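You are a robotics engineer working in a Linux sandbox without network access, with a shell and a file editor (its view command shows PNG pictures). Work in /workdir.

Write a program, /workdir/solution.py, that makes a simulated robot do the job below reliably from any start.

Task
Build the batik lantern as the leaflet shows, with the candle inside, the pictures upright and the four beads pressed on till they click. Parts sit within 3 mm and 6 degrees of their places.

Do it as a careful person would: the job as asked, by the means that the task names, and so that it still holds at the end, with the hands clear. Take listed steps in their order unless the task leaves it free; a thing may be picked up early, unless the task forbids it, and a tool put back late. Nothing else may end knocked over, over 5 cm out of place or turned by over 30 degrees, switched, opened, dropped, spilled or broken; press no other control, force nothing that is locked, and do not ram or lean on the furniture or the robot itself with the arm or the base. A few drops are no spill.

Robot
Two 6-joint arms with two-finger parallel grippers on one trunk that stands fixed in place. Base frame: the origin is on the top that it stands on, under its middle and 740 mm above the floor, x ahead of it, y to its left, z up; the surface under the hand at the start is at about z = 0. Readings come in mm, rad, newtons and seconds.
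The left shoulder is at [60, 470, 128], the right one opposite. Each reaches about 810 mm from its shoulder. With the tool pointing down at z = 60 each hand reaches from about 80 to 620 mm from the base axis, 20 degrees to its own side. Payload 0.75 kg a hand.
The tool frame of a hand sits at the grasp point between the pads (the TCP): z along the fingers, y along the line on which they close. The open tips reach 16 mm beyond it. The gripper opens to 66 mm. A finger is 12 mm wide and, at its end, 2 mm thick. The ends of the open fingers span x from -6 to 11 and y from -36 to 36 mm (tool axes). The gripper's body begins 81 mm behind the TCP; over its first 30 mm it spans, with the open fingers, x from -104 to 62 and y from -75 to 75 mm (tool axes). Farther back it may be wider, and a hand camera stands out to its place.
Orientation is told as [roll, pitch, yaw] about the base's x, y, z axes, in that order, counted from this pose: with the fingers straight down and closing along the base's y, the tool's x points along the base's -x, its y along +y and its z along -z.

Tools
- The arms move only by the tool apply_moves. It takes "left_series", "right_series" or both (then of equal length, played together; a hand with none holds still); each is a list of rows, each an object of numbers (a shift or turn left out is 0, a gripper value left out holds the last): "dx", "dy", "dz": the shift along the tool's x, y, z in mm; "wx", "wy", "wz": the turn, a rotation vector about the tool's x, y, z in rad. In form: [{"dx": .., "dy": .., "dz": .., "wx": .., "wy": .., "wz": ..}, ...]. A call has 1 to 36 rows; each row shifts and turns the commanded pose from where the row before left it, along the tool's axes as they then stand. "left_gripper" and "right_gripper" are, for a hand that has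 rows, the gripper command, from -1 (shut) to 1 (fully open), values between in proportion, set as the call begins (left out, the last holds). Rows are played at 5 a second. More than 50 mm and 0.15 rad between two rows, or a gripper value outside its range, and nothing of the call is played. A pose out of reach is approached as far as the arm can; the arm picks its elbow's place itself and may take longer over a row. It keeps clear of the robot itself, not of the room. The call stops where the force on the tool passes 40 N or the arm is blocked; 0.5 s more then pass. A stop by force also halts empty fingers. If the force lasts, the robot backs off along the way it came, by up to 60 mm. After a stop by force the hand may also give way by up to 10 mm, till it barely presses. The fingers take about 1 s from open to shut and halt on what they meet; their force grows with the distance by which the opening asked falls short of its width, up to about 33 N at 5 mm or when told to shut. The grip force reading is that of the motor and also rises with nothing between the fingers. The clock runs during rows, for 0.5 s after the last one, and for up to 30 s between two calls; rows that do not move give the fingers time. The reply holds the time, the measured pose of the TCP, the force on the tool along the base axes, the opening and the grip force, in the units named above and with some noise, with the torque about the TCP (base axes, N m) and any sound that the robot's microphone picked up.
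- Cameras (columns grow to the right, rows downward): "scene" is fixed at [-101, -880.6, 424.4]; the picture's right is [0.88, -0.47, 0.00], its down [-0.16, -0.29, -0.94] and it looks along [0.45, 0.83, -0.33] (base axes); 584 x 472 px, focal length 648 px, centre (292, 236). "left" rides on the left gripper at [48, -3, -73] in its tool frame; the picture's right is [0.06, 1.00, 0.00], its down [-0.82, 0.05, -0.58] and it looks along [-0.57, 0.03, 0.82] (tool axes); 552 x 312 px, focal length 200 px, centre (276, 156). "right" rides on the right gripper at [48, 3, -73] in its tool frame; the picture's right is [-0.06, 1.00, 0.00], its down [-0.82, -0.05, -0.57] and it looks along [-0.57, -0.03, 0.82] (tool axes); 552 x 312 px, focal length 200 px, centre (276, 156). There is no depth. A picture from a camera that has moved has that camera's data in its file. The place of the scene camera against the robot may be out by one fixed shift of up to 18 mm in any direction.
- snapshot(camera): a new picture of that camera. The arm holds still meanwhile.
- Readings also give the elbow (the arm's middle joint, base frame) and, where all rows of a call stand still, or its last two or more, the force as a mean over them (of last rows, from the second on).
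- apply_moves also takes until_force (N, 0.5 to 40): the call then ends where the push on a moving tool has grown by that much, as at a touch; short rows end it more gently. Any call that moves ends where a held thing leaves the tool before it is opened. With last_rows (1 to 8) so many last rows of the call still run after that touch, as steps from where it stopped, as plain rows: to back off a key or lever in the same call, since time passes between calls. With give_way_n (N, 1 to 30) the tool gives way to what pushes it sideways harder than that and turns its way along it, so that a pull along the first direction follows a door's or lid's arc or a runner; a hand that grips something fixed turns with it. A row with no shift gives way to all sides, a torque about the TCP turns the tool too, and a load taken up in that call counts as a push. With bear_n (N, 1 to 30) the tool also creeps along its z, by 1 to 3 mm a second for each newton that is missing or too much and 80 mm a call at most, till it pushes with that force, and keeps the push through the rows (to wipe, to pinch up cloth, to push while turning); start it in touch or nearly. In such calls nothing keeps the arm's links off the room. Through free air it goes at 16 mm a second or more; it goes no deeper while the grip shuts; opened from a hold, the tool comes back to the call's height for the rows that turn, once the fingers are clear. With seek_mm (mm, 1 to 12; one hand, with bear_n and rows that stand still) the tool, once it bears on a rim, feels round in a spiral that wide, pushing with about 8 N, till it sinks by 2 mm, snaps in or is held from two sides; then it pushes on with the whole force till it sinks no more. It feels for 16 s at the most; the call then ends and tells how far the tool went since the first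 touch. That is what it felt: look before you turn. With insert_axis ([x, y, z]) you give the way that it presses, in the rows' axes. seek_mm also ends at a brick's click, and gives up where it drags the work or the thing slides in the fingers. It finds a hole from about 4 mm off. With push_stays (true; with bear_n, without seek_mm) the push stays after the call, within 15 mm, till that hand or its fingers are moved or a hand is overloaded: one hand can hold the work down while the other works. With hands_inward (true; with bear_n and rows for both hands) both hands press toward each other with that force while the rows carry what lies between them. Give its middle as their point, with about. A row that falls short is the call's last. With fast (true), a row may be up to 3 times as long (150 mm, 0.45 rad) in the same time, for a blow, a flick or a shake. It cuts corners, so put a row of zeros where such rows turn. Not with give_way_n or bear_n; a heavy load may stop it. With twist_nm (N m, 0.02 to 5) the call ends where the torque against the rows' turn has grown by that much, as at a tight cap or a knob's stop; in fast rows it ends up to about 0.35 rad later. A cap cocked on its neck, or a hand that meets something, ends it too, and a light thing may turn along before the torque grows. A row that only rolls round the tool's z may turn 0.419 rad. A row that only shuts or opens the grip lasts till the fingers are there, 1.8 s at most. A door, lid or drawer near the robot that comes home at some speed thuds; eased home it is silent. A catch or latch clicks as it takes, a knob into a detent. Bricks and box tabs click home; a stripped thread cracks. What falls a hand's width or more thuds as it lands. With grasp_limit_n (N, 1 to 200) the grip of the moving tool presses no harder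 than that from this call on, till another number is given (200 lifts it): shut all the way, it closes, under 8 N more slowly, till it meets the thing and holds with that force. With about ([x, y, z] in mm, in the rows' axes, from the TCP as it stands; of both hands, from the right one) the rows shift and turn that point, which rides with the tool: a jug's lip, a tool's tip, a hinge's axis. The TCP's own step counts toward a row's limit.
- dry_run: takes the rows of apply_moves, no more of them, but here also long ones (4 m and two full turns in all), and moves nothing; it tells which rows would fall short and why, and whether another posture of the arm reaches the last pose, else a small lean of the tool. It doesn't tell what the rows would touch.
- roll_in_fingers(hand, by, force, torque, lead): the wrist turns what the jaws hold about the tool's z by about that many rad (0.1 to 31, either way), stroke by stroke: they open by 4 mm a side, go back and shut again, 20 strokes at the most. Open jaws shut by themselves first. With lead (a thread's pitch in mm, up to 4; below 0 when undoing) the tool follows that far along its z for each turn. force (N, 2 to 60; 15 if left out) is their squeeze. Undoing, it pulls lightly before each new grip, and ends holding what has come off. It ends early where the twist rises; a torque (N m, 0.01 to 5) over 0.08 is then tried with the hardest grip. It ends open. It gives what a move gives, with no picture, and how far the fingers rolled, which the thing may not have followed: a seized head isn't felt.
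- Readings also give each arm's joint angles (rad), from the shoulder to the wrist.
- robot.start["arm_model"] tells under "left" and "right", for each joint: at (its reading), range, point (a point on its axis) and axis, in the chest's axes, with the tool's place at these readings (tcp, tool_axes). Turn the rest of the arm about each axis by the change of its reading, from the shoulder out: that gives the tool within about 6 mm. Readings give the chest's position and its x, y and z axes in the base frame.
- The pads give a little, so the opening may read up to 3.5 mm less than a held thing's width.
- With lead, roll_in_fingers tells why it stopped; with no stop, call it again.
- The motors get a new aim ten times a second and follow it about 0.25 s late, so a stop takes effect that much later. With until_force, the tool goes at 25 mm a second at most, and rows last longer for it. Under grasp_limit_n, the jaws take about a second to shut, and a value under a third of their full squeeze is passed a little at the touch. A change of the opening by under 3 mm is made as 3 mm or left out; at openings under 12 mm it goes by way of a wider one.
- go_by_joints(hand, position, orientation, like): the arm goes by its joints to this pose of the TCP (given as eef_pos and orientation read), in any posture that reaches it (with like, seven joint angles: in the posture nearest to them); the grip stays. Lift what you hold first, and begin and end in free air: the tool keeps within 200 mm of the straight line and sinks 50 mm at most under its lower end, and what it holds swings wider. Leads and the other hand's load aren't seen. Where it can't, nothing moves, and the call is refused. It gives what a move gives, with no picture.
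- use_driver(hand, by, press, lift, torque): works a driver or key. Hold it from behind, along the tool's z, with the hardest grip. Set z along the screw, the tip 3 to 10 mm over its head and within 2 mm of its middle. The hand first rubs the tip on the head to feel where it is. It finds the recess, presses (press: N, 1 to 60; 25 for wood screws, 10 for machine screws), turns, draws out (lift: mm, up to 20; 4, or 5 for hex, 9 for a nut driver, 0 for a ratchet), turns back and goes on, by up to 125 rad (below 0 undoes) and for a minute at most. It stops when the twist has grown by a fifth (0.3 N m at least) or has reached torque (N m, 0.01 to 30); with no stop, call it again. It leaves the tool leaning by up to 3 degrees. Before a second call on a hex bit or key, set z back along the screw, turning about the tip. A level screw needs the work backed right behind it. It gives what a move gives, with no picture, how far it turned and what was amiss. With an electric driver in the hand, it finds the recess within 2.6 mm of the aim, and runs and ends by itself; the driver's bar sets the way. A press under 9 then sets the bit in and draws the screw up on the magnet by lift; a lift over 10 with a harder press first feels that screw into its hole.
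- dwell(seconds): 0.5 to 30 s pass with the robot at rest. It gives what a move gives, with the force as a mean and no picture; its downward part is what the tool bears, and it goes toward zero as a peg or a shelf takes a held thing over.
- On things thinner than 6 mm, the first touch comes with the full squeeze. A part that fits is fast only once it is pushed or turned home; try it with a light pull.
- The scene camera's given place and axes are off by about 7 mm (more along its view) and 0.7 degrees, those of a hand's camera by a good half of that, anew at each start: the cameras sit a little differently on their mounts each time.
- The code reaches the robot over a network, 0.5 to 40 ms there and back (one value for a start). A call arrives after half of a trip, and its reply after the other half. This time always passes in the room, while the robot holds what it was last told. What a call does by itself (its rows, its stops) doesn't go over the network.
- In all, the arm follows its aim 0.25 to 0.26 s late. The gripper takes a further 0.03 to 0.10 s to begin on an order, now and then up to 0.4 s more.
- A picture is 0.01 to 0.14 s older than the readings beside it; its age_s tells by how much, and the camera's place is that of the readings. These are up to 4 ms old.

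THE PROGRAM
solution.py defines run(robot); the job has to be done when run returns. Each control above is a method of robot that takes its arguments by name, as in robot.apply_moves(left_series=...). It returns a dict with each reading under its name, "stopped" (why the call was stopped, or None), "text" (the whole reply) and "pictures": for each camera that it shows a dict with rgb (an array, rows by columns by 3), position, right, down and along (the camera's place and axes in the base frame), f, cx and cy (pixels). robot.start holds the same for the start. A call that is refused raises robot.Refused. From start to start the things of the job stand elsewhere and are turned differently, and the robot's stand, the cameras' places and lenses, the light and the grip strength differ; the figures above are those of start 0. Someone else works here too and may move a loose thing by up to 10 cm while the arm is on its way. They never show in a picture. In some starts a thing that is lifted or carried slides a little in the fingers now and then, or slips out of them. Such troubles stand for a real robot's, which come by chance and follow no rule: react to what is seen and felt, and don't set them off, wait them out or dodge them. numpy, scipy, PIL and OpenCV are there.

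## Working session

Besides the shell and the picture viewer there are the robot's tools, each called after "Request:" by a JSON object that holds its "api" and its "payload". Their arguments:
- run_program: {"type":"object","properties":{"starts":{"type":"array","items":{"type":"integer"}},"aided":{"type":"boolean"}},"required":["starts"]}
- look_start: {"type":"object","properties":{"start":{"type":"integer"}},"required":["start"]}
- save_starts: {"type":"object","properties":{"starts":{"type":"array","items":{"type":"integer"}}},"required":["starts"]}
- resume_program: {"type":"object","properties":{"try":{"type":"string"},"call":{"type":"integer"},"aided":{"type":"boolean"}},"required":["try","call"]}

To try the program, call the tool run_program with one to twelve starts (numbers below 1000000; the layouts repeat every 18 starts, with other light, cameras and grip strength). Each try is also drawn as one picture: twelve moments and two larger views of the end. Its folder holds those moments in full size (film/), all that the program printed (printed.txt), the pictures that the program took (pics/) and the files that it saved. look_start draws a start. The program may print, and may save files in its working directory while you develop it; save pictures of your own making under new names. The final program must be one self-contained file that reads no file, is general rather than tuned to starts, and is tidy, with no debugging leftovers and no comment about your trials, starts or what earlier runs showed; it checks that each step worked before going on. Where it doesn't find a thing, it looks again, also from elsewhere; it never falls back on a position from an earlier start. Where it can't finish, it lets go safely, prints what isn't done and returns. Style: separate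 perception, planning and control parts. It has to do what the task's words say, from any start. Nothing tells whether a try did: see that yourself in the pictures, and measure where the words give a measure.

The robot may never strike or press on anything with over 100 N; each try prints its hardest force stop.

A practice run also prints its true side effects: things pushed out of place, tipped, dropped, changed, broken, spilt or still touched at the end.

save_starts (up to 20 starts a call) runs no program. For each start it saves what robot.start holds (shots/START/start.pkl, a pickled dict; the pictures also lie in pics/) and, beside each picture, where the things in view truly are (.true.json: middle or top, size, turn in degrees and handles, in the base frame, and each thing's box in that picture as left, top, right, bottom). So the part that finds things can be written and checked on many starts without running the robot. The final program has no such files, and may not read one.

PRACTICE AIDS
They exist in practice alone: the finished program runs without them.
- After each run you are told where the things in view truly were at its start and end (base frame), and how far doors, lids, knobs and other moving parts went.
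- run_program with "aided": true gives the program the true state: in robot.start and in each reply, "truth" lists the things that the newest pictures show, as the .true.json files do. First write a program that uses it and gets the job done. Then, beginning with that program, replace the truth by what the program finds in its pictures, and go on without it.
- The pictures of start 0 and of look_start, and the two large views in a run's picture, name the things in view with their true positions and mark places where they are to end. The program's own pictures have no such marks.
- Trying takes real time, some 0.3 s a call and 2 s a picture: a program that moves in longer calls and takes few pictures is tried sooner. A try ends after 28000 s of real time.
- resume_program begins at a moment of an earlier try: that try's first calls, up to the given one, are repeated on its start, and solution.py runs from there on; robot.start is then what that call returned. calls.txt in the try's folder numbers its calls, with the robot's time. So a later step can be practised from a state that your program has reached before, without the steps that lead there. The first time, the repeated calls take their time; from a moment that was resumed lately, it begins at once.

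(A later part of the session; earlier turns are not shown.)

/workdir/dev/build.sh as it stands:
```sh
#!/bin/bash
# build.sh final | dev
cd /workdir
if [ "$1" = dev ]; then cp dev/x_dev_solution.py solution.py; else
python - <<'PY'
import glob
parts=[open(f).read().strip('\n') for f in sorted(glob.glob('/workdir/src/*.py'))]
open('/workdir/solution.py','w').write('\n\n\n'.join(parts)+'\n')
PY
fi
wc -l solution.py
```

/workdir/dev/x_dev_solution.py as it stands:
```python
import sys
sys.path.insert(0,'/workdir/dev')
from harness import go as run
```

Request:
{"api": "run_program", "payload": {"starts": [100,101,102,103,104,105,106,107,108,109,110,111]}}

```text
start 100: the program ran to its end; ended at 1042 s after 616 calls; force stops 0; side effects: none; picture: runs/042_start100/film.png
truly, at the start (base frame, mm): lantern base middle [333.0, 6.0, 9.0], turned -7.0 degrees; battery candle middle [24.0, 253.0, 25.0], turned -164.0 degrees; grooved post middle [261.0, 296.0, 72.0], turned -87.0 degrees; grooved post middle [264.0, 241.0, 72.0], turned 3.0 degrees; grooved post middle [266.0, 186.0, 72.0], turned -87.0 degrees; grooved post middle [269.0, 131.0, 72.0], turned -177.0 degrees; flower pane middle [372.0, -318.0, 58.0], turned -95.0 degrees; flower pane middle [417.0, -423.0, 58.0], turned -95.0 degrees; fish pane middle [363.0, -418.0, 58.0], turned -95.0 degrees; fish pane middle [426.0, -323.0, 58.0], turned -95.0 degrees; lantern roof middle [213.0, -283.0, 22.0], turned -98.0 degrees; corner bead middle [93.0, 157.0, 9.0], turned -170.0 degrees; corner bead middle [362.0, 285.0, 9.0], turned -166.0 degrees; corner bead middle [218.0, -174.0, 9.0], turned -80.0 degrees; corner bead middle [196.0, 301.0, 9.0], turned 137.0 degrees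; post rack middle [265.0, 214.0, 8.0], turned -87.0 degrees
truly, at the end (base frame, mm): lantern base middle [173.0, -37.0, 9.0], turned 30.0 degrees; grooved post middle [115.0, -22.0, 72.0], turned -60.0 degrees; grooved post middle [158.0, -94.0, 72.0], turned 30.0 degrees; grooved post middle [188.0, 20.0, 72.0], turned -150.0 degrees; flower pane middle [136.0, -57.0, 70.0], turned -60.0 degrees; fish pane middle [151.0, -1.0, 70.0], turned -150.0 degrees; lantern roof middle [173.0, -37.0, 145.0], turned -60.0 degrees; corner bead middle [115.0, -22.0, 138.0], turned -146.0 degrees; corner bead middle [230.0, -52.0, 138.0], turned -178.0 degrees; corner bead middle [158.0, -94.0, 138.0], turned 68.0 degrees; corner bead middle [188.0, 20.0, 138.0], turned 61.0 degrees; pane rack middle [393.0, -371.0, 12.0], turned -95.0 degrees; post rack middle [264.0, 217.0, 8.0], turned -88.0 degrees
Trouble: the base slipped out of the fingers.
The lantern is built.

start 101: the program ran to its end; ended at 1047 s after 624 calls; force stops 0; side effects: none; picture: runs/042_start101/film.png
truly, at the start (base frame, mm): lantern base middle [169.0, -54.0, 9.0], turned 169.0 degrees; grooved post middle [164.0, 279.0, 72.0], turned -75.0 degrees; grooved post middle [178.0, 226.0, 72.0], turned 15.0 degrees; grooved post middle [192.0, 173.0, 72.0], turned -75.0 degrees; grooved post middle [206.0, 120.0, 72.0], turned -165.0 degrees; flower pane middle [201.0, -222.0, 58.0], turned -80.0 degrees; flower pane middle [272.0, -311.0, 58.0], turned -80.0 degrees; fish pane middle [219.0, -320.0, 58.0], turned -80.0 degrees; fish pane middle [254.0, -212.0, 58.0], turned -80.0 degrees; lantern roof middle [344.0, -22.0, 22.0], turned -126.0 degrees;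 corner bead middle [207.0, 60.0, 9.0], turned 79.0 degrees; corner bead middle [67.0, 330.0, 9.0], turned 33.0 degrees; corner bead middle [297.0, 149.0, 9.0], turned -10.0 degrees; corner bead middle [312.0, 406.0, 9.0], turned 123.0 degrees; post rack middle [185.0, 199.0, 8.0], turned -75.0 degrees; pane rack middle [237.0, -266.0, 12.0], turned -80.0 degrees
truly, at the end (base frame, mm): lantern base middle [172.0, -29.0, 9.0], turned 120.0 degrees; grooved post middle [230.0, -45.0, 72.0], turned 120.0 degrees; grooved post middle [157.0, -86.0, 72.0], turned 30.0 degrees; grooved post middle [115.0, -13.0, 72.0], turned -60.0 degrees; grooved post middle [188.0, 28.0, 72.0], turned -150.0 degrees; flower pane middle [193.0, -66.0, 70.0], turned -151.0 degrees; fish pane middle [136.0, -50.0, 70.0], turned -60.0 degrees; lantern roof middle [173.0, -29.0, 145.0], turned -150.0 degrees; corner bead middle [188.0, 28.0, 138.0], turned 101.0 degrees; corner bead middle [115.0, -13.0, 138.0], turned -146.0 degrees; corner bead middle [230.0, -45.0, 138.0], turned 31.0 degrees; corner bead middle [157.0, -86.0, 138.0], turned 28.0 degrees; pane rack middle [236.0, -267.0, 12.0], turned -80.0 degrees; post rack middle [184.0, 201.0, 8.0], turned -75.0 degrees
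The lantern is built.

start 102: the program ran to its end; ended at 1739 s after 878 calls; force stops 0; side effects: none; picture: runs/042_start102/film.png
truly, at the start (base frame, mm): lantern base middle [183.0, -56.0, 9.0], turned 123.0 degrees; battery candle middle [366.0, 257.0, 25.0], turned 115.0 degrees; grooved post middle [273.0, 257.0, 72.0], turned -85.0 degrees; grooved post middle [277.0, 202.0, 72.0], turned 5.0 degrees; grooved post middle [281.0, 147.0, 72.0], turned -85.0 degrees; grooved post middle [286.0, 92.0, 72.0], turned -175.0 degrees; flower pane middle [334.0, -301.0, 58.0], turned -105.0 degrees; flower pane middle [361.0, -411.0, 58.0], turned -105.0 degrees; fish pane middle [309.0, -398.0, 58.0], turned -105.0 degrees; fish pane middle [387.0, -314.0, 58.0], turned -105.0 degrees; lantern roof middle [83.0, -241.0, 22.0], turned 102.0 degrees; corner bead middle [205.0, 229.0, 9.0], turned -47.0 degrees; corner bead middle [267.0, 379.0, 9.0], turned -116.0 degrees; corner bead middle [305.0, 6.0, 9.0], turned -82.0 degrees; corner bead middle [400.0, -79.0, 9.0], turned -44.0 degrees; leaflet middle [559.0, -132.0, 133.0], turned -84.0 degrees
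truly, at the end (base frame, mm): lantern base middle [182.0, -54.0, 9.0], turned 124.0 degrees; battery candle middle [183.0, -54.0, 31.0], turned 26.0 degrees; grooved post middle [194.0, 4.0, 72.0], turned -146.0 degrees; grooved post middle [170.0, -112.0, 72.0], turned 33.0 degrees; grooved post middle [124.0, -42.0, 72.0], turned -57.0 degrees; grooved post middle [241.0, -66.0, 72.0], turned 123.0 degrees; flower pane middle [217.0, -30.0, 70.0], turned -56.0 degrees; flower pane middle [147.0, -77.0, 70.0], turned -56.0 degrees; fish pane middle [281.0, -387.0, 21.0], turned -105.0 degrees; fish pane middle [206.0, -89.0, 70.0], turned -147.0 degrees; lantern roof middle [83.0, -241.0, 22.0], turned 102.0 degrees; corner bead middle [205.0, 229.0, 9.0], turned -47.0 degrees; corner bead middle [267.0, 379.0, 9.0], turned -116.0 degrees; corner bead middle [334.0, 28.0, 9.0], turned -42.0 degrees; corner bead middle [400.0, -79.0, 9.0], turned -44.0 degrees; pane rack middle [348.0, -356.0, 12.0], turned -105.0 degrees
Trouble: the fish pane slipped out of the fingers.
Trouble: no fish pane was found.
Trouble: no fish pane was found.
Trouble: no fish pane was found.
Trouble: no fish pane was found.
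Trouble: no fish pane was found.
Trouble: no fish pane was found.
Stopped: no fish pane was found.
Not done: 1 x fish pane not in place; 1 x roof not in place; 4 x bead not in place

start 103: the program ran to its end; ended at 887 s after 540 calls; force stops 0; side effects: none; picture: runs/042_start103/film.png
truly, at the start (base frame, mm): lantern base middle [385.0, -131.0, 9.0], turned 97.0 degrees; battery candle middle [242.0, -173.0, 25.0], turned 49.0 degrees; grooved post middle [253.0, 235.0, 72.0], turned -80.0 degrees; grooved post middle [263.0, 181.0, 72.0], turned 10.0 degrees; grooved post middle [272.0, 127.0, 72.0], turned -80.0 degrees; grooved post middle [282.0, 73.0, 72.0], turned -170.0 degrees; flower pane middle [309.0, -301.0, 58.0], turned -65.0 degrees; flower pane middle [400.0, -370.0, 58.0], turned -65.0 degrees; fish pane middle [351.0, -392.0, 58.0], turned -65.0 degrees; fish pane middle [358.0, -279.0, 58.0], turned -65.0 degrees; lantern roof middle [126.0, -289.0, 22.0], turned -7.0 degrees; corner bead middle [353.0, 17.0, 9.0], turned 121.0 degrees; corner bead middle [119.0, 122.0, 9.0], turned 119.0 degrees; corner bead middle [241.0, 333.0, 9.0], turned 74.0 degrees; corner bead middle [406.0, 273.0, 9.0], turned 105.0 degrees; post rack middle [268.0, 154.0, 8.0], turned -80.0 degrees
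truly, at the end (base frame, mm): lantern base middle [177.0, -35.0, 9.0], turned 120.0 degrees; grooved post middle [119.0, -20.0, 72.0], turned -60.0 degrees; grooved post middle [162.0, -92.0, 72.0], turned 30.0 degrees; grooved post middle [192.0, 22.0, 72.0], turned -150.0 degrees; grooved post middle [234.0, -50.0, 72.0], turned 120.0 degrees; flower pane middle [141.0, -56.0, 70.0], turned -60.0 degrees; fish pane middle [198.0, -71.0, 70.0], turned 30.0 degrees; fish pane middle [156.0, 1.0, 70.0], turned -150.0 degrees; lantern roof middle [177.0, -35.0, 145.0], turned 30.0 degrees; corner bead middle [162.0, -92.0, 138.0], turned -110.0 degrees; corner bead middle [234.0, -50.0, 138.0], turned -131.0 degrees; corner bead middle [192.0, 22.0, 138.0], turned 28.0 degrees; corner bead middle [119.0, -20.0, 138.0], turned 98.0 degrees; pane rack middle [356.0, -335.0, 12.0], turned -65.0 degrees; post rack middle [267.0, 155.0, 8.0], turned -80.0 degrees
The lantern is built.

start 104: the program ran to its end; ended at 980 s after 643 calls; force stops 0; side effects: none; picture: runs/042_start104/film.png
truly, at the start (base frame, mm): lantern base middle [460.0, -78.0, 9.0], turned 3.0 degrees; battery candle middle [488.0, 53.0, 25.0], turned -83.0 degrees; grooved post middle [318.0, 232.0, 72.0], turned -97.0 degrees; grooved post middle [311.0, 177.0, 72.0], turned -7.0 degrees; grooved post middle [304.0, 123.0, 72.0], turned -97.0 degrees; grooved post middle [297.0, 68.0, 72.0], turned 173.0 degrees; flower pane middle [420.0, -285.0, 58.0], turned -114.0 degrees; flower pane middle [429.0, -399.0, 58.0], turned -114.0 degrees; fish pane middle [380.0, -377.0, 58.0], turned -114.0 degrees; fish pane middle [470.0, -307.0, 58.0], turned -114.0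 degrees; lantern roof middle [240.0, -297.0, 22.0], turned -109.0 degrees; corner bead middle [394.0, 234.0, 9.0], turned -115.0 degrees; corner bead middle [80.0, 350.0, 9.0], turned 42.0 degrees; corner bead middle [376.0, 102.0, 9.0], turned 29.0 degrees; corner bead middle [83.0, 105.0, 9.0], turned 47.0 degrees; post rack middle [307.0, 150.0, 8.0], turned -97.0 degrees
truly, at the end (base frame, mm): lantern base middle [174.0, -34.0, 9.0], turned -60.0 degrees; grooved post middle [189.0, 23.0, 72.0], turned -150.0 degrees; grooved post middle [158.0, -91.0, 72.0], turned 30.0 degrees; grooved post middle [116.0, -19.0, 72.0], turned -60.0 degrees; fish pane middle [153.0, 3.0, 70.0], turned -150.0 degrees; lantern roof middle [174.0, -34.0, 145.0], turned -60.0 degrees; corner bead middle [231.0, -50.0, 138.0], turned -141.0 degrees; corner bead middle [189.0, 23.0, 138.0], turned 10.0 degrees; corner bead middle [116.0, -19.0, 138.0], turned 6.0 degrees; corner bead middle [158.0, -91.0, 138.0], turned 104.0 degrees; pane rack middle [424.0, -343.0, 12.0], turned -114.0 degrees; post rack middle [307.0, 150.0, 8.0], turned -97.0 degrees
The lantern is built.

start 105: the program ran to its end; ended at 1048 s after 672 calls; force stops 0; side effects: none; picture: runs/042_start105/film.png
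truly, at the start (base frame, mm): lantern base middle [303.0, 29.0, 9.0], turned -122.0 degrees; battery candle middle [452.0, 382.0, 25.0], turned 18.0 degrees; grooved post middle [322.0, 340.0, 72.0], turned -89.0 degrees; grooved post middle [323.0, 285.0, 72.0], turned 1.0 degrees; grooved post middle [324.0, 230.0, 72.0], turned -89.0 degrees; grooved post middle [326.0, 175.0, 72.0], turned -179.0 degrees; flower pane middle [354.0, -288.0, 58.0], turned -64.0 degrees; flower pane middle [446.0, -355.0, 58.0], turned -64.0 degrees; fish pane middle [397.0, -379.0, 58.0], turned -64.0 degrees; fish pane middle [402.0, -265.0, 58.0], turned -64.0 degrees; lantern roof middle [103.0, -127.0, 22.0], turned 174.0 degrees; corner bead middle [73.0, 13.0, 9.0], turned 21.0 degrees; corner bead middle [389.0, 332.0, 9.0], turned 124.0 degrees; corner bead middle [493.0, 164.0, 9.0], turned -43.0 degrees; corner bead middle [149.0, 286.0, 9.0], turned 141.0 degrees; post rack middle [324.0, 257.0, 8.0], turned -89.0 degrees
truly, at the end (base frame, mm): lantern base middle [215.0, -47.0, 9.0], turned -151.0 degrees; grooved post middle [232.0, 10.0, 72.0], turned -151.0 degrees; grooved post middle [199.0, -104.0, 72.0], turned 29.0 degrees; grooved post middle [159.0, -31.0, 72.0], turned -61.0 degrees; grooved post middle [273.0, -64.0, 72.0], turned 119.0 degrees; flower pane middle [179.0, -67.0, 70.0], turned 119.0 degrees; fish pane middle [236.0, -84.0, 70.0], turned 28.0 degrees; fish pane middle [195.0, -11.0, 70.0], turned -151.0 degrees; lantern roof middle [215.0, -47.0, 145.0], turned -151.0 degrees; corner bead middle [199.0, -104.0, 138.0], turned 148.0 degrees; corner bead middle [232.0, 10.0, 138.0], turned 41.0 degrees; corner bead middle [273.0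, -64.0, 138.0], turned -69.0 degrees; corner bead middle [159.0, -31.0, 138.0], turned 174.0 degrees; pane rack middle [399.0, -322.0, 12.0], turned -65.0 degrees; post rack middle [324.0, 258.0, 8.0], turned -88.0 degrees
The lantern is built.

start 106: the program ran to its end; ended at 1034 s after 608 calls; force stops 0; side effects: none; picture: runs/042_start106/film.png
truly, at the start (base frame, mm): lantern base middle [221.0, -244.0, 9.0], turned -26.0 degrees; battery candle middle [144.0, 239.0, 25.0], turned -103.0 degrees; grooved post middle [438.0, 253.0, 72.0], turned -89.0 degrees; grooved post middle [439.0, 198.0, 72.0], turned 1.0 degrees; grooved post middle [439.0, 143.0, 72.0], turned -89.0 degrees; grooved post middle [440.0, 88.0, 72.0], turned -179.0 degrees; flower pane middle [415.0, -315.0, 58.0], turned -105.0 degrees; flower pane middle [441.0, -426.0, 58.0], turned -105.0 degrees; fish pane middle [389.0, -412.0, 58.0], turned -105.0 degrees; fish pane middle [467.0, -329.0, 58.0], turned -105.0 degrees; lantern roof middle [344.0, -19.0, 22.0], turned -83.0 degrees; corner bead middle [287.0, 196.0, 9.0], turned 173.0 degrees; corner bead middle [105.0, -1.0, 9.0], turned 128.0 degrees; corner bead middle [224.0, 188.0, 9.0], turned 3.0 degrees; corner bead middle [428.0, -114.0, 9.0], turned 163.0 degrees; pane rack middle [428.0, -371.0, 12.0], turned -105.0 degrees
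truly, at the end (base frame, mm): lantern base middle [182.0, -36.0, 9.0], turned -61.0 degrees; grooved post middle [125.0, -19.0, 72.0], turned -61.0 degrees; grooved post middle [166.0, -93.0, 72.0], turned 29.0 degrees; grooved post middle [198.0, 21.0, 72.0], turned -151.0 degrees; fish pane middle [162.0, 1.0, 70.0], turned -151.0 degrees; lantern roof middle [182.0, -36.0, 145.0], turned -61.0 degrees; corner bead middle [198.0, 21.0, 138.0], turned 140.0 degrees; corner bead middle [239.0, -52.0, 138.0], turned 159.0 degrees; corner bead middle [125.0, -19.0, 138.0], turned -20.0 degrees; corner bead middle [166.0, -93.0, 138.0], turned -167.0 degrees; pane rack middle [429.0, -371.0, 12.0], turned -105.0 degrees; post rack middle [439.0, 171.0, 8.0], turned -89.0 degrees
Trouble: the base is not where it was.
The lantern is built.

start 107: the program ran to its end; ended at 924 s after 580 calls; force stops 0; side effects: none; picture: runs/042_start107/film.png
truly, at the start (base frame, mm): lantern base middle [140.0, 95.0, 9.0], turned -81.0 degrees; battery candle middle [218.0, 425.0, 25.0], turned -149.0 degrees; grooved post middle [342.0, 475.0, 72.0], turned -78.0 degrees; grooved post middle [354.0, 421.0, 72.0], turned 12.0 degrees; grooved post middle [366.0, 368.0, 72.0], turned -78.0 degrees; grooved post middle [378.0, 314.0, 72.0], turned -168.0 degrees; flower pane middle [344.0, -121.0, 58.0], turned -87.0 degrees; flower pane middle [402.0, -219.0, 58.0], turned -87.0 degrees; fish pane middle [348.0, -221.0, 58.0], turned -87.0 degrees; fish pane middle [398.0, -119.0, 58.0], turned -87.0 degrees; lantern roof middle [210.0, -104.0, 22.0], turned 155.0 degrees; corner bead middle [196.0, 307.0, 9.0], turned -26.0 degrees; corner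 bead middle [353.0, 41.0, 9.0], turned -154.0 degrees; corner bead middle [304.0, 158.0, 9.0], turned -132.0 degrees; corner bead middle [303.0, 4.0, 9.0], turned -160.0 degrees; pane rack middle [373.0, -170.0, 12.0], turned -87.0 degrees
truly, at the end (base frame, mm): lantern base middle [176.0, -49.0, 9.0], turned -75.0 degrees; grooved post middle [125.0, -19.0, 72.0], turned -75.0 degrees; grooved post middle [206.0, 3.0, 72.0], turned -165.0 degrees; grooved post middle [227.0, -79.0, 72.0], turned 105.0 degrees; flower pane middle [165.0, -8.0, 70.0], turned -165.0 degrees; fish pane middle [217.0, -38.0, 70.0], turned -75.0 degrees; lantern roof middle [176.0, -49.0, 145.0], turned 105.0 degrees; corner bead middle [206.0, 3.0, 138.0], turned -72.0 degrees; corner bead middle [227.0, -78.0, 138.0], turned -132.0 degrees; corner bead middle [125.0, -19.0, 138.0], turned -131.0 degrees; corner bead middle [146.0, -100.0, 138.0], turned -96.0 degrees; post rack middle [360.0, 394.0, 8.0], turned -77.0 degrees; pane rack middle [373.0, -170.0, 12.0], turned -88.0 degrees
The lantern is built.

start 108: the program ran to its end; ended at 1120 s after 669 calls; force stops 0; side effects: none; picture: runs/042_start108/film.png
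truly, at the start (base frame, mm): lantern base middle [411.0, 47.0, 9.0], turned -91.0 degrees; battery candle middle [200.0, 1.0, 25.0], turned -45.0 degrees; grooved post middle [337.0, 320.0, 72.0], turned -89.0 degrees; grooved post middle [338.0, 265.0, 72.0], turned 1.0 degrees; grooved post middle [339.0, 210.0, 72.0], turned -89.0 degrees; grooved post middle [340.0, 155.0, 72.0], turned -179.0 degrees; flower pane middle [339.0, -341.0, 58.0], turned -100.0 degrees; flower pane middle [376.0, -448.0, 58.0], turned -100.0 degrees; fish pane middle [323.0, -440.0, 58.0], turned -100.0 degrees; fish pane middle [393.0, -350.0, 58.0], turned -100.0 degrees; lantern roof middle [308.0, -164.0, 22.0], turned -61.0 degrees; corner bead middle [128.0, 146.0, 9.0], turned 14.0 degrees; corner bead middle [406.0, 209.0, 9.0], turned 6.0 degrees; corner bead middle [231.0, 170.0, 9.0], turned 73.0 degrees; corner bead middle [63.0, 328.0, 9.0], turned 114.0 degrees; post rack middle [338.0, 238.0, 8.0], turned -89.0 degrees
truly, at the end (base frame, mm): lantern base middle [176.0, -44.0, 9.0], turned -45.0 degrees; grooved post middle [116.0, -44.0, 72.0], turned -45.0 degrees; grooved post middle [176.0, -104.0, 72.0], turned 45.0 degrees; grooved post middle [176.0, 15.0, 72.0], turned -135.0 degrees; grooved post middle [236.0, -44.0, 72.0], turned 135.0 degrees; flower pane middle [146.0, -74.0, 70.0], turned -45.0 degrees; lantern roof middle [176.0, -44.0, 145.0], turned -45.0 degrees; corner bead middle [176.0, -104.0, 138.0], turned 41.0 degrees; corner bead middle [176.0, 15.0, 138.0], turned -71.0 degrees; corner bead middle [236.0, -44.0, 138.0], turned 102.0 degrees; corner bead middle [116.0, -44.0, 138.0], turned 64.0 degrees; pane rack middle [358.0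, -395.0, 12.0], turned -100.0 degrees; post rack middle [338.0, 238.0, 8.0], turned -89.0 degrees
Trouble: the base is not where it was.
The lantern is built.

start 109: the program ran to its end; ended at 1015 s after 654 calls; force stops 0; side effects: none; picture: runs/042_start109/film.png
truly, at the start (base frame, mm): lantern base middle [208.0, -10.0, 9.0], turned -175.0 degrees; battery candle middle [411.0, 285.0, 25.0], turned -9.0 degrees; grooved post middle [317.0, 269.0, 72.0], turned -88.0 degrees; grooved post middle [319.0, 214.0, 72.0], turned 2.0 degrees; grooved post middle [322.0, 159.0, 72.0], turned -88.0 degrees; grooved post middle [324.0, 104.0, 72.0], turned -178.0 degrees; flower pane middle [302.0, -249.0, 58.0], turned -105.0 degrees; flower pane middle [328.0, -360.0, 58.0], turned -105.0 degrees; fish pane middle [276.0, -346.0, 58.0], turned -105.0 degrees; fish pane middle [354.0, -263.0, 58.0], turned -105.0 degrees; lantern roof middle [106.0, -217.0, 22.0], turned 79.0 degrees; corner bead middle [260.0, 94.0, 9.0], turned -150.0 degrees; corner bead middle [202.0, 286.0, 9.0], turned 179.0 degrees; corner bead middle [459.0, -36.0, 9.0], turned -70.0 degrees; corner bead middle [387.0, -97.0, 9.0], turned 166.0 degrees; post rack middle [321.0, 186.0, 8.0], turned -88.0 degrees
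truly, at the end (base frame, mm): lantern base middle [179.0, -54.0, 9.0], turned -135.0 degrees; grooved post middle [119.0, -53.0, 72.0], turned -45.0 degrees; grooved post middle [238.0, -54.0, 72.0], turned 135.0 degrees; grooved post middle [179.0, 6.0, 72.0], turned -136.0 degrees; fish pane middle [149.0, -24.0, 70.0], turned -135.0 degrees; lantern roof middle [179.0, -53.0, 145.0], turned 45.0 degrees; corner bead middle [119.0, -53.0, 138.0], turned 47.0 degrees; corner bead middle [179.0, 6.0, 138.0], turned 163.0 degrees; corner bead middle [178.0, -113.0, 138.0], turned -6.0 degrees; corner bead middle [238.0, -54.0, 138.0], turned 155.0 degrees; pane rack middle [315.0, -304.0, 12.0], turned -105.0 degrees; post rack middle [321.0, 187.0, 8.0], turned -88.0 degrees
The lantern is built.

start 110: the program ran to its end; ended at 1202 s after 737 calls; force stops 0; side effects: none; picture: runs/042_start110/film.png
truly, at the start (base frame, mm): lantern base middle [137.0, -17.0, 9.0], turned -5.0 degrees; battery candle middle [62.0, 114.0, 25.0], turned 145.0 degrees; grooved post middle [293.0, 454.0, 72.0], turned -78.0 degrees; grooved post middle [304.0, 400.0, 72.0], turned 12.0 degrees; grooved post middle [316.0, 346.0, 72.0], turned -78.0 degrees; grooved post middle [327.0, 293.0, 72.0], turned -168.0 degrees; flower pane middle [331.0, -247.0, 58.0], turned -93.0 degrees; flower pane middle [380.0, -350.0, 58.0], turned -93.0 degrees; fish pane middle [326.0, -347.0, 58.0], turned -93.0 degrees; fish pane middle [385.0, -250.0, 58.0], turned -93.0 degrees; lantern roof middle [340.0, -42.0, 22.0], turned -106.0 degrees; corner bead middle [271.0, 150.0, 9.0], turned 67.0 degrees; corner bead middle [343.0, 119.0, 9.0], turned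 -51.0 degrees; corner bead middle [138.0, 169.0, 9.0], turned -148.0 degrees; corner bead middle [234.0, 108.0, 9.0], turned -35.0 degrees; pane rack middle [356.0, -299.0, 12.0], turned -93.0 degrees
truly, at the end (base frame, mm): lantern base middle [180.0, -50.0, 9.0], turned -45.0 degrees; grooved post middle [180.0, 9.0, 72.0], turned -135.0 degrees; grooved post middle [240.0, -50.0, 72.0], turned 135.0 degrees; grooved post middle [120.0, -50.0, 72.0], turned -45.0 degrees; flower pane middle [210.0, -21.0, 70.0], turned -45.0 degrees; fish pane middle [150.0, -21.0, 70.0], turned -136.0 degrees; lantern roof middle [180.0, -50.0, 145.0], turned -45.0 degrees; corner bead middle [180.0, 8.0, 138.0], turned 58.0 degrees; corner bead middle [240.0, -50.0, 138.0], turned -21.0 degrees; corner bead middle [120.0, -50.0, 138.0], turned -95.0 degrees; corner bead middle [180.0, -109.0, 138.0], turned 35.0 degrees; post rack middle [309.0, 374.0, 8.0], turned -78.0 degrees; pane rack middle [356.0, -299.0, 12.0], turned -94.0 degrees
Trouble: the roof is not where it was.
The lantern is built.

start 111: the program ran to its end; ended at 1118 s after 668 calls; force stops 0; side effects: none; picture: runs/042_start111/film.png
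truly, at the start (base frame, mm): lantern base middle [87.0, -171.0, 9.0], turned -150.0 degrees; battery candle middle [134.0, 277.0, 25.0], turned -150.0 degrees; grooved post middle [400.0, 176.0, 72.0], turned -1.0 degrees; grooved post middle [399.0, 121.0, 72.0], turned -91.0 degrees; grooved post middle [398.0, 66.0, 72.0], turned 179.0 degrees; flower pane middle [459.0, -240.0, 58.0], turned -108.0 degrees; flower pane middle [480.0, -351.0, 58.0], turned -108.0 degrees; fish pane middle [429.0, -335.0, 58.0], turned -108.0 degrees; fish pane middle [510.0, -256.0, 58.0], turned -108.0 degrees; lantern roof middle [459.0, -78.0, 22.0], turned 179.0 degrees; corner bead middle [250.0, 73.0, 9.0], turned 98.0 degrees; corner bead middle [278.0, 156.0, 9.0], turned 50.0 degrees; corner bead middle [377.0, 388.0, 9.0], turned -159.0 degrees
truly, at the end (base frame, mm): lantern base middle [184.0, -48.0, 9.0], turned 135.0 degrees; grooved post middle [124.0, -48.0, 72.0], turned -44.0 degrees; grooved post middle [184.0, 11.0, 72.0], turned -135.0 degrees; grooved post middle [243.0, -48.0, 72.0], turned 135.0 degrees; fish pane middle [154.0, -19.0, 70.0], turned -135.0 degrees; lantern roof middle [184.0, -48.0, 145.0], turned 135.0 degrees; corner bead middle [124.0, -48.0, 138.0], turned -90.0 degrees; corner bead middle [243.0, -48.0, 138.0], turned 68.0 degrees; corner bead middle [184.0, 11.0, 138.0], turned 149.0 degrees; corner bead middle [184.0, -107.0, 138.0], turned 150.0 degrees; pane rack middle [471.0, -295.0, 12.0], turned -107.0 degrees; post rack middle [398.0, 148.0, 8.0], turned -91.0 degrees
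Trouble: the candle is not where it was.
Trouble: the post's grooves face another way than it seemed from afar.
The lantern is built.
```

View /workdir/runs/042_start102/film.png

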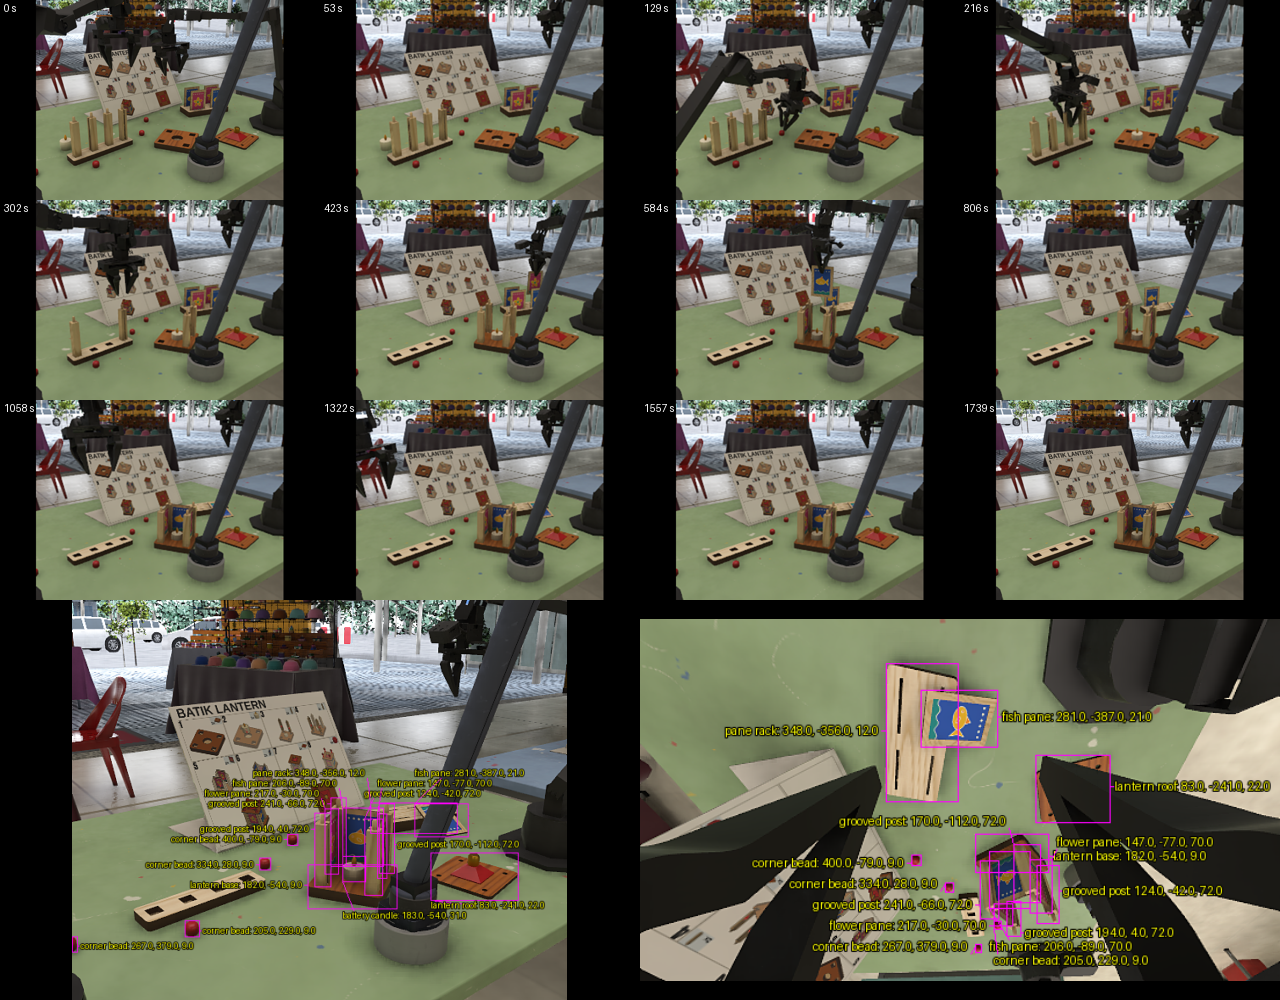

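```bash
cd /workdir && cp solution.py dev/solution_042.py; ls runs/042_start102; ls runs/042_start102/pics | wc -l; wc -l runs/042_start102/calls.txt; sed -n '375,440p' runs/042_start102/calls.txt | cut -c1-170
```

```text
calls.txt
film
film.png
pics
printed.txt
solution.py
536
878 runs/042_start102/calls.txt
375 605.7 s snapshot
376 607.4 s apply_moves
377 608.5 s apply_moves
378 609.6 s apply_moves
379 610.8 s apply_moves
380 611.9 s apply_moves
381 613.1 s apply_moves
382 614.2 s apply_moves
383 616.0 s apply_moves
384 617.9 s apply_moves
385 619.4 s apply_moves
386 621.0 s apply_moves
387 623.1 s apply_moves
388 625.3 s apply_moves
389 626.4 s apply_moves
390 628.3 s apply_moves
391 629.7 s apply_moves
392 631.6 s apply_moves
393 633.4 s apply_moves
394 635.1 s apply_moves
395 636.7 s apply_moves
396 636.7 s snapshot
397 639.7 s apply_moves
398 639.7 s snapshot
399 641.9 s apply_moves
400 642.0 s snapshot
401 644.5 s apply_moves
402 644.6 s snapshot
403 650.6 s apply_moves
404 650.6 s snapshot
405 652.6 s apply_moves
406 652.6 s snapshot
407 654.6 s apply_moves
408 654.6 s snapshot
409 656.6 s apply_moves
410 656.6 s snapshot
411 659.6 s apply_moves
412 659.7 s snapshot
413 667.6 s apply_moves
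414 669.1 s apply_moves
415 671.0 s apply_moves
416 672.6 s apply_moves
417 672.6 s snapshot
418 675.6 s apply_moves
419 675.7 s snapshot
420 677.8 s apply_moves
421 677.9 s snapshot
422 680.5 s apply_moves
423 680.5 s snapshot
424 686.3 s apply_moves
425 686.4 s snapshot
426 688.3 s apply_moves
427 688.4 s snapshot
428 690.3 s apply_moves
429 690.4 s snapshot
430 692.4 s apply_moves
431 692.4 s snapshot
432 695.4 s apply_moves
433 695.4 s snapshot
434 703.3 s apply_moves
435 704.9 s apply_moves
436 713.7 s apply_moves
437 717.4 s apply_moves
438 717.5 s snapshot
439 719.8 s apply_moves
440 719.9 s snapshot
```

```bash
cd /workdir && sed -n '290,375p' runs/042_start102/calls.txt | awk '{printf "%s:%s:%s ", $1,$2,substr($4,1,1)}'; echo; ls runs/042_start102/pics | grep png | tr '\n' ' ' | cut -c1-3000; cat dev/sheet.py
```

```text
290:480.4:s 291:482.3:a 292:482.3:s 293:483.8:a 294:485.3:a 295:486.8:a 296:489.2:a 297:491.7:a 298:496.5:a 299:496.6:s 300:501.1:a 301:501.1:s 302:502.8:a 303:503.9:a 304:505.1:a 305:506.2:a 306:507.3:a 307:508.5:a 308:510.2:a 309:511.9:a 310:513.5:a 311:515.0:a 312:516.6:a 313:518.7:a 314:520.6:a 315:520.7:s 316:525.4:a 317:525.4:s 318:527.2:a 319:528.5:a 320:529.7:a 321:530.8:a 322:532.2:a 323:533.3:a 324:533.4:s 325:534.7:a 326:534.8:s 327:536.1:a 328:537.3:a 329:538.6:a 330:540.0:a 331:541.3:a 332:542.7:a 333:544.0:a 334:545.1:a 335:546.5:a 336:547.6:a 337:548.8:a 338:549.9:a 339:551.1:a 340:552.2:a 341:553.9:a 342:555.7:a 343:555.7:s 344:556.8:a 345:561.6:a 346:561.6:s 347:563.5:a 348:563.5:s 349:564.9:a 350:566.5:a 351:568.6:a 352:570.9:a 353:577.2:a 354:577.2:s 355:578.9:a 356:580.2:a 357:581.5:a 358:582.7:a 359:582.7:s 360:584.5:a 361:585.6:a 362:586.8:a 363:587.9:a 364:589.0:a 365:590.2:a 366:591.3:a 367:592.5:a 368:593.6:a 369:594.7:a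 370:595.9:a 371:597.6:a 372:599.0:a 373:599.0:s 374:605.7:a 375:605.7:s 
000_left.png 000_right.png 000_scene.png 010_left.png 011_left.png 014_left.png 016_left.png 018_left.png 021_left.png 023_left.png 025_left.png 028_left.png 030_left.png 036_right.png 037_right.png 040_right.png 042_right.png 044_right.png 047_right.png 049_right.png 051_right.png 054_right.png 056_right.png 063_left.png 067_left.png 074_left.png 083_left.png 087_left.png 089_left.png 102_left.png 107_left.png 109_left.png 117_left.png 121_left.png 123_left.png 135_left.png 144_left.png 146_left.png 155_left.png 159_left.png 161_left.png 173_left.png 177_left.png 190_left.png 194_left.png 196_left.png 205_left.png 210_left.png 212_left.png 214_left.png 217_left.png 219_left.png 232_left.png 235_left.png 239_left.png 251_left.png 256_left.png 264_left.png 269_right.png 271_right.png 277_right.png 280_right.png 293_right.png 296_right.png 303_right.png 305_right.png 321_right.png 324_right.png 326_right.png 334_right.png 336_right.png 350_right.png 353_right.png 360_right.png 362_right.png 380_right.png 383_right.png 385_right.png 391_right.png 396_right.png 411_right.png 413_right.png 435_left.png 437_left.png 439_left.png 441_left.png 444_left.png 446_left.png 448_left.png 450_left.png 452_left.png 457_right.png 459_right.png 461_right.png 463_right.png 466_right.png 468_right.png 470_right.png 472_right.png 474_right.png 479_left.png 481_left.png 484_left.png 486_left.png 488_left.png 491_left.png 496_right.png 498_right.png 501_right.png 503_right.png 505_right.png 508_right.png 514_right.png 518_right.png 525_right.png 530_right.png 535_right.png 550_right.png 556_left.png 558_left.png 560_left.png 562_left.png 564_left.png 566_left.png 568_left.png 570_left.png 572_left.png 578_right.png 580_right.png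 582_right.png 584_right.png 586_right.png 588_right.png 590_right.png 592_right.png 594_right.png 600_left.png 602_left.png 604_left.png 606_left.png 608_left.png 611_left.png 616_right.png 618_right.png 620_right.png 623_right.png 625_right.png 628_right.png 633_left.png 635_left.png 637_left.png 639_left.png 642_left.png 644_left.png 646_left.png 648_left.png 650_left.png 655_right.png 657_right.png 659_right.png 661_right.png 663_right.png 665_right.png 667_right.png 669_right.png 671_right.png 677_left.png 679_left.png 681_left.png 683_left.png 685_left.png 688_left.png 693_right.png 695_right.png 697_right.png 699_right.png 701_right.png 705_right.png 710_left.png 712_left.png 714_left.png 716_left.png 718_left.png 720_left.png 722_left.png 724_left.png 726_left.png 732_right.png 734_right.png 736_right.png 738_right.png 740_right.png 742_right.png 744_right.png 746_right.png 748_right.png 753_left.png 755_left.png 757_left.png 759_left.png 761_left.png 765_left.png 770_right.png 772_right.png 774_right.png 776_right.png 778_right.png 781_right.png 787_left.png 789_left.png 791_left.png 793_left.png 795_left.png 797_left.png 799_left.png 801_left.png 803_left.png 808_right.png 810_right.png 812_right.png 814_right.png 816_right.png 818_rig
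import cv2,numpy as np,sys
def sheet(files,cols,out,scale=1.0,label=True):
    ims=[]
    for f in files:
        im=cv2.imread(f) if isinstance(f,str) else f
        if scale!=1: im=cv2.resize(im,None,fx=scale,fy=scale,interpolation=cv2.INTER_CUBIC if scale>1 else cv2.INTER_AREA)
        if label and isinstance(f,str):
            im=im.copy();t='/'.join(f.split('/')[-3::2]) if 'shots' in f else f.split('/')[-1]
            cv2.putText(im,t,(3,im.shape[0]-5),0,0.45,(0,255,255),1)
        ims.append(im)
    h=max(i.shape[0] for i in ims);w=max(i.shape[1] for i in ims)
    ims=[cv2.copyMakeBorder(i,0,h-i.shape[0],0,w-i.shape[1],0) for i in ims]
    while len(ims)%cols: ims.append(np.zeros_like(ims[0]))
    cv2.imwrite(out,np.vstack([np.hstack(ims[i:i+cols]) for i in range(0,len(ims),cols)]))
if __name__=='__main__':
    sheet(sys.argv[4:],int(sys.argv[2]),sys.argv[1],float(sys.argv[3]))
```

```bash
cd /workdir/runs/042_start102/pics && python ../../../dev/sheet.py /workdir/v/a.png 3 0.85 383_right.png 385_right.png 391_right.png 396_right.png 411_right.png 413_right.png; cd ..; sed -n '353,400p' calls.txt | awk '{printf "%s:%s:%s ", $1,$2,substr($4,1,1)}'; head -c 600 pics/413_right.json
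```

```text
353:577.2:a 354:577.2:s 355:578.9:a 356:580.2:a 357:581.5:a 358:582.7:a 359:582.7:s 360:584.5:a 361:585.6:a 362:586.8:a 363:587.9:a 364:589.0:a 365:590.2:a 366:591.3:a 367:592.5:a 368:593.6:a 369:594.7:a 370:595.9:a 371:597.6:a 372:599.0:a 373:599.0:s 374:605.7:a 375:605.7:s 376:607.4:a 377:608.5:a 378:609.6:a 379:610.8:a 380:611.9:a 381:613.1:a 382:614.2:a 383:616.0:a 384:617.9:a 385:619.4:a 386:621.0:a 387:623.1:a 388:625.3:a 389:626.4:a 390:628.3:a 391:629.7:a 392:631.6:a 393:633.4:a 394:635.1:a 395:636.7:a 396:636.7:s 397:639.7:a 398:639.7:s 399:641.9:a 400:642.0:s {"position": [315.3, -456.7, 261.8], "right": [-0.9488, 0.3155, -0.0151], "down": [0.227, 0.7143, 0.662], "along": [0.2196, 0.6247, -0.7493], "f": 200.1, "cx": 276.0, "cy": 156.0, "age_s": 0.03}
```

View /workdir/v/a.png

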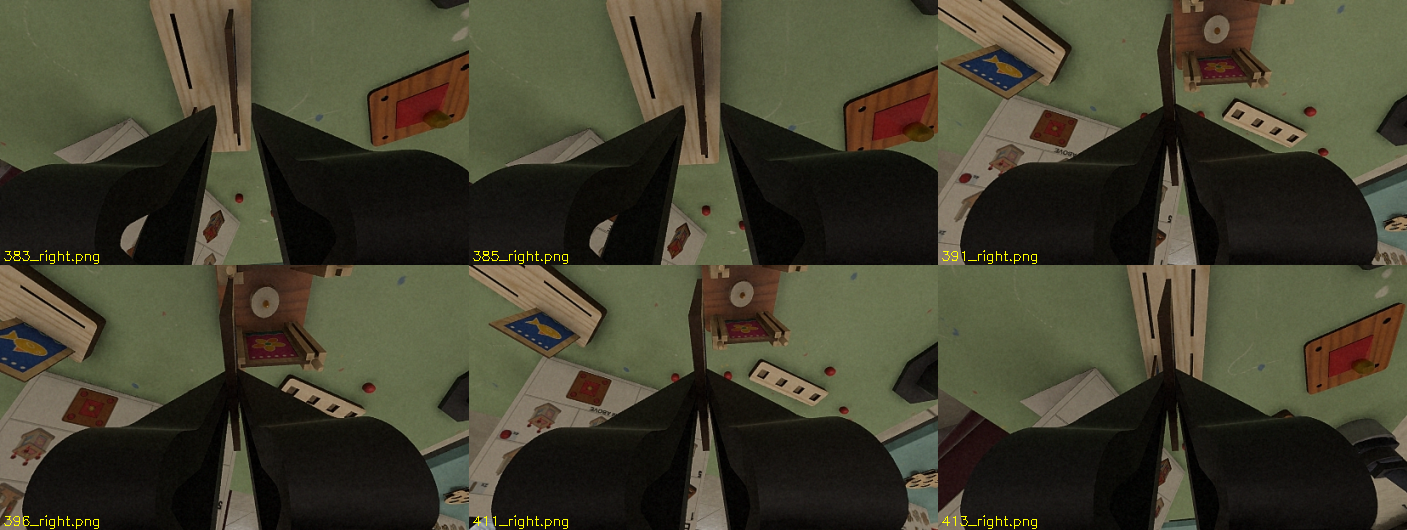

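```bash
cd /workdir && dev/build.sh dev
```

```text
3 solution.py
```

Request:
{"api": "run_program", "payload": {"starts": [102], "aided": true}}

```text
start 102: the program ran to its end; ended at 1624 s after 869 calls; force stops 0; side effects: none; picture: runs/043_start102/film.png
truly, at the start (base frame, mm): lantern base middle [183.0, -56.0, 9.0], turned 123.0 degrees; battery candle middle [366.0, 257.0, 25.0], turned 115.0 degrees; grooved post middle [273.0, 257.0, 72.0], turned -85.0 degrees; grooved post middle [277.0, 202.0, 72.0], turned 5.0 degrees; grooved post middle [281.0, 147.0, 72.0], turned -85.0 degrees; grooved post middle [286.0, 92.0, 72.0], turned -175.0 degrees; flower pane middle [334.0, -301.0, 58.0], turned -105.0 degrees; flower pane middle [361.0, -411.0, 58.0], turned -105.0 degrees; fish pane middle [309.0, -398.0, 58.0], turned -105.0 degrees; fish pane middle [387.0, -314.0, 58.0], turned -105.0 degrees; lantern roof middle [83.0, -241.0, 22.0], turned 102.0 degrees; corner bead middle [205.0, 229.0, 9.0], turned -47.0 degrees; corner bead middle [267.0, 379.0, 9.0], turned -116.0 degrees; corner bead middle [305.0, 6.0, 9.0], turned -82.0 degrees; corner bead middle [400.0, -79.0, 9.0], turned -44.0 degrees; leaflet middle [559.0, -132.0, 133.0], turned -84.0 degrees
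truly, at the end (base frame, mm): lantern base middle [184.0, -56.0, 9.0], turned 122.0 degrees; battery candle middle [184.0, -56.0, 31.0], turned 24.0 degrees; grooved post middle [197.0, 2.0, 72.0], turned -148.0 degrees; grooved post middle [171.0, -114.0, 72.0], turned 32.0 degrees; grooved post middle [126.0, -43.0, 72.0], turned -58.0 degrees; grooved post middle [242.0, -69.0, 72.0], turned 122.0 degrees; flower pane middle [148.0, -78.0, 70.0], turned -58.0 degrees; flower pane middle [220.0, -34.0, 70.0], turned -58.0 degrees; fish pane middle [269.0, -370.0, 18.0], turned -99.0 degrees; fish pane middle [206.0, -91.0, 70.0], turned -148.0 degrees; lantern roof middle [83.0, -241.0, 22.0], turned 102.0 degrees; corner bead middle [205.0, 229.0, 9.0], turned -47.0 degrees; corner bead middle [267.0, 379.0, 9.0], turned -116.0 degrees; corner bead middle [329.0, 30.0, 9.0], turned -42.0 degrees; corner bead middle [400.0, -79.0, 9.0], turned -44.0 degrees; pane rack middle [347.0, -356.0, 12.0], turned -104.0 degrees
Trouble: the fish pane slipped out of the fingers.
Trouble: no fish pane was found.
Trouble: no fish pane was found.
Trouble: no fish pane was found.
Trouble: no fish pane was found.
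Trouble: no fish pane was found.
Stopped: no fish pane was found.
Not done: 1 x fish pane not in place; 1 x roof not in place; 4 x bead not in place
```

```bash
cd /workdir && awk '/TAKE fish/{f=1} f' runs/043_start102/trace.txt | head -32 | cut -c1-520
```

```text
380 TAKE fish pane right cost 0.5 tilt 5 [380.0, -314.0] -> [200.0, -91.0]
383     look fish pane q 0.79 0.89 n 236 moved [-0.1, 0.2, -0.5, 0.4, 0.0, 0.4] err[-6, 0, 0] tilt0
385     look fish pane q 0.77 0.88 n 261 moved [-0.1, 0.2, 0.3, 0.1, -0.1, -0.0] err[-6, 0, 0] tilt0
391   taken [4.0, 0.0, 11.7, 0.0, 0.1, 0.0] 2.8
393     seat [4.3, -1.0, 31.6, 0.1, -0.6, 0.7] q 0.45 n 128 err[-4, 0, -20] tilt1
393     look base q 0.79 0.79 n 438 moved [0.1, 0.2, -0.4, -0.0, 0.1, -0.0] err[-6, 0, 0] tilt0
393 TROUBLE REGRIP [4.3, -1.0, 31.6, 0.1, -0.6, 0.7]
395     look pane rack q 0.95 0.95 n 106 moved [-0.2, 1.3, -0.1, 0.1, 0.0, 0.2] err[-6, 0, 0] tilt0
400    LOWER fish pane h -7.6 free 2.7 [(0.0, 1.3, 4.6, 2.2), (0.4, 0.3, -1.3, 2.9), (1.4, 0.8, -4.9, 3.2), (1.4, 1.3, -7.6, 2.5)]
408     seat [2.8, -0.2, 13.8, 0.2, -0.0, -0.2] q 0.71 n 169 err[-5, 2, -1] tilt0
410     seat [3.9, -0.2, 12.6, 0.1, 0.1, -0.1] q 0.80 n 171 err[-6, 0, 0] tilt1
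410     look base q 0.78 0.78 n 427 moved [-0.2, -0.1, -0.1, -0.1, 0.1, -0.1] err[-6, 0, 0] tilt0
425     seat [3.9, -0.2, 12.5, 0.1, 0.1, -0.1] q 0.76 n 170 err[-5, -1, 1] tilt0
425     look base q 0.74 0.74 n 474 moved [-0.1, 0.1, -0.1, 0.0, 0.1, 0.1] err[-6, -1, 0] tilt0
429     seat [3.7, -0.2, 13.0, 0.2, -0.3, -0.1] q 0.80 n 168 err[-5, 0, 0] tilt0
429     look base q 0.74 0.74 n 475 moved [0.2, 0.1, -0.0, 0.0, -0.0, -0.0] err[-5, -1, 0] tilt0
429    aligned True 13 [0.1, -0.1, -0.8, -0.2, -0.3, -0.2]
439    LOWER fish pane h 0.1 free 2.6 [(0.6, -0.7, 101.5, 2.1), (0.1, -0.7, 95.2, 3.0), (0.7, -0.2, 81.6, 2.0), (0.4, 0.7, 68.2, 2.7), (1.0, 0.6, 53.5, 2.6), (0.2, -1.7, 40.0, 2.9), (0.4, -1.7, 25.6, 2.9), (0.6, -0.4, 10.8, 2.8), (0.8, -0.4, 0.4, 1.8), (0.7, 0.7, 0.1, 7.2)]
443     look fish pane q 0.84 0.82 n 817 moved [-0.3, 0.4, 0.4, -0.4, 0.2, 0.2] err[-6, 0, 0] tilt0
443 TAKE fish pane right cost 0.5 tilt 5 [302.0, -398.0] -> [156.0, -20.0]
446     look fish pane q 0.62 0.82 n 262 moved [0.7, 1.0, -0.8, -0.0, -0.0, 0.4] err[-6, 0, 0] tilt0
448     look fish pane q 0.81 0.90 n 276 moved [-0.5, -0.3, 0.3, 0.0, 0.1, -0.2] err[-6, 0, 0] tilt0
457   taken [3.9, 0.0, 11.3, 0.0, 0.2, 0.0] 2.8
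460     seat [3.7, -0.2, 11.3, 0.1, 0.2, -0.1] q 0.73 n 173 err[-5, 0, 0] tilt2
460     look base q 0.73 0.73 n 528 moved [-0.1, 0.6, -0.6, 0.1, -0.0, 0.2] err[-6, 0, 0] tilt0
466     seat [3.3, -0.3, 11.9, 0.3, -0.4, -0.1] q 0.73 n 171 err[-5, 0, 0] tilt0
466     look base q 0.74 0.74 n 582 moved [0.3, -0.7, 0.2, -0.1, 0.1, -0.1] err[-5, 0, 0] tilt0
469     seat [3.3, -0.2, 11.9, 0.2, -0.3, -0.1] q 0.76 n 170 err[-5, 0, 0] tilt0
469     look base q 0.76 0.76 n 570 moved [-0.2, 0.0, 0.3, 0.0, -0.0, -0.1] err[-6, 0, 0] tilt0
472     seat [3.6, -0.2, 11.4, 0.1, 0.1, -0.1] q 0.80 n 173 err[-6, 0, 0] tilt1
472     look base q 0.77 0.77 n 573 moved [0.1, -0.4, -0.2, -0.1, 0.0, -0.1] err[-6, 0, 0] tilt0
474     seat [3.7, -0.9, 35.5, 0.0, 0.1, 0.2] q 0.47 n 108 err[-4, 0, -23] tilt0
```

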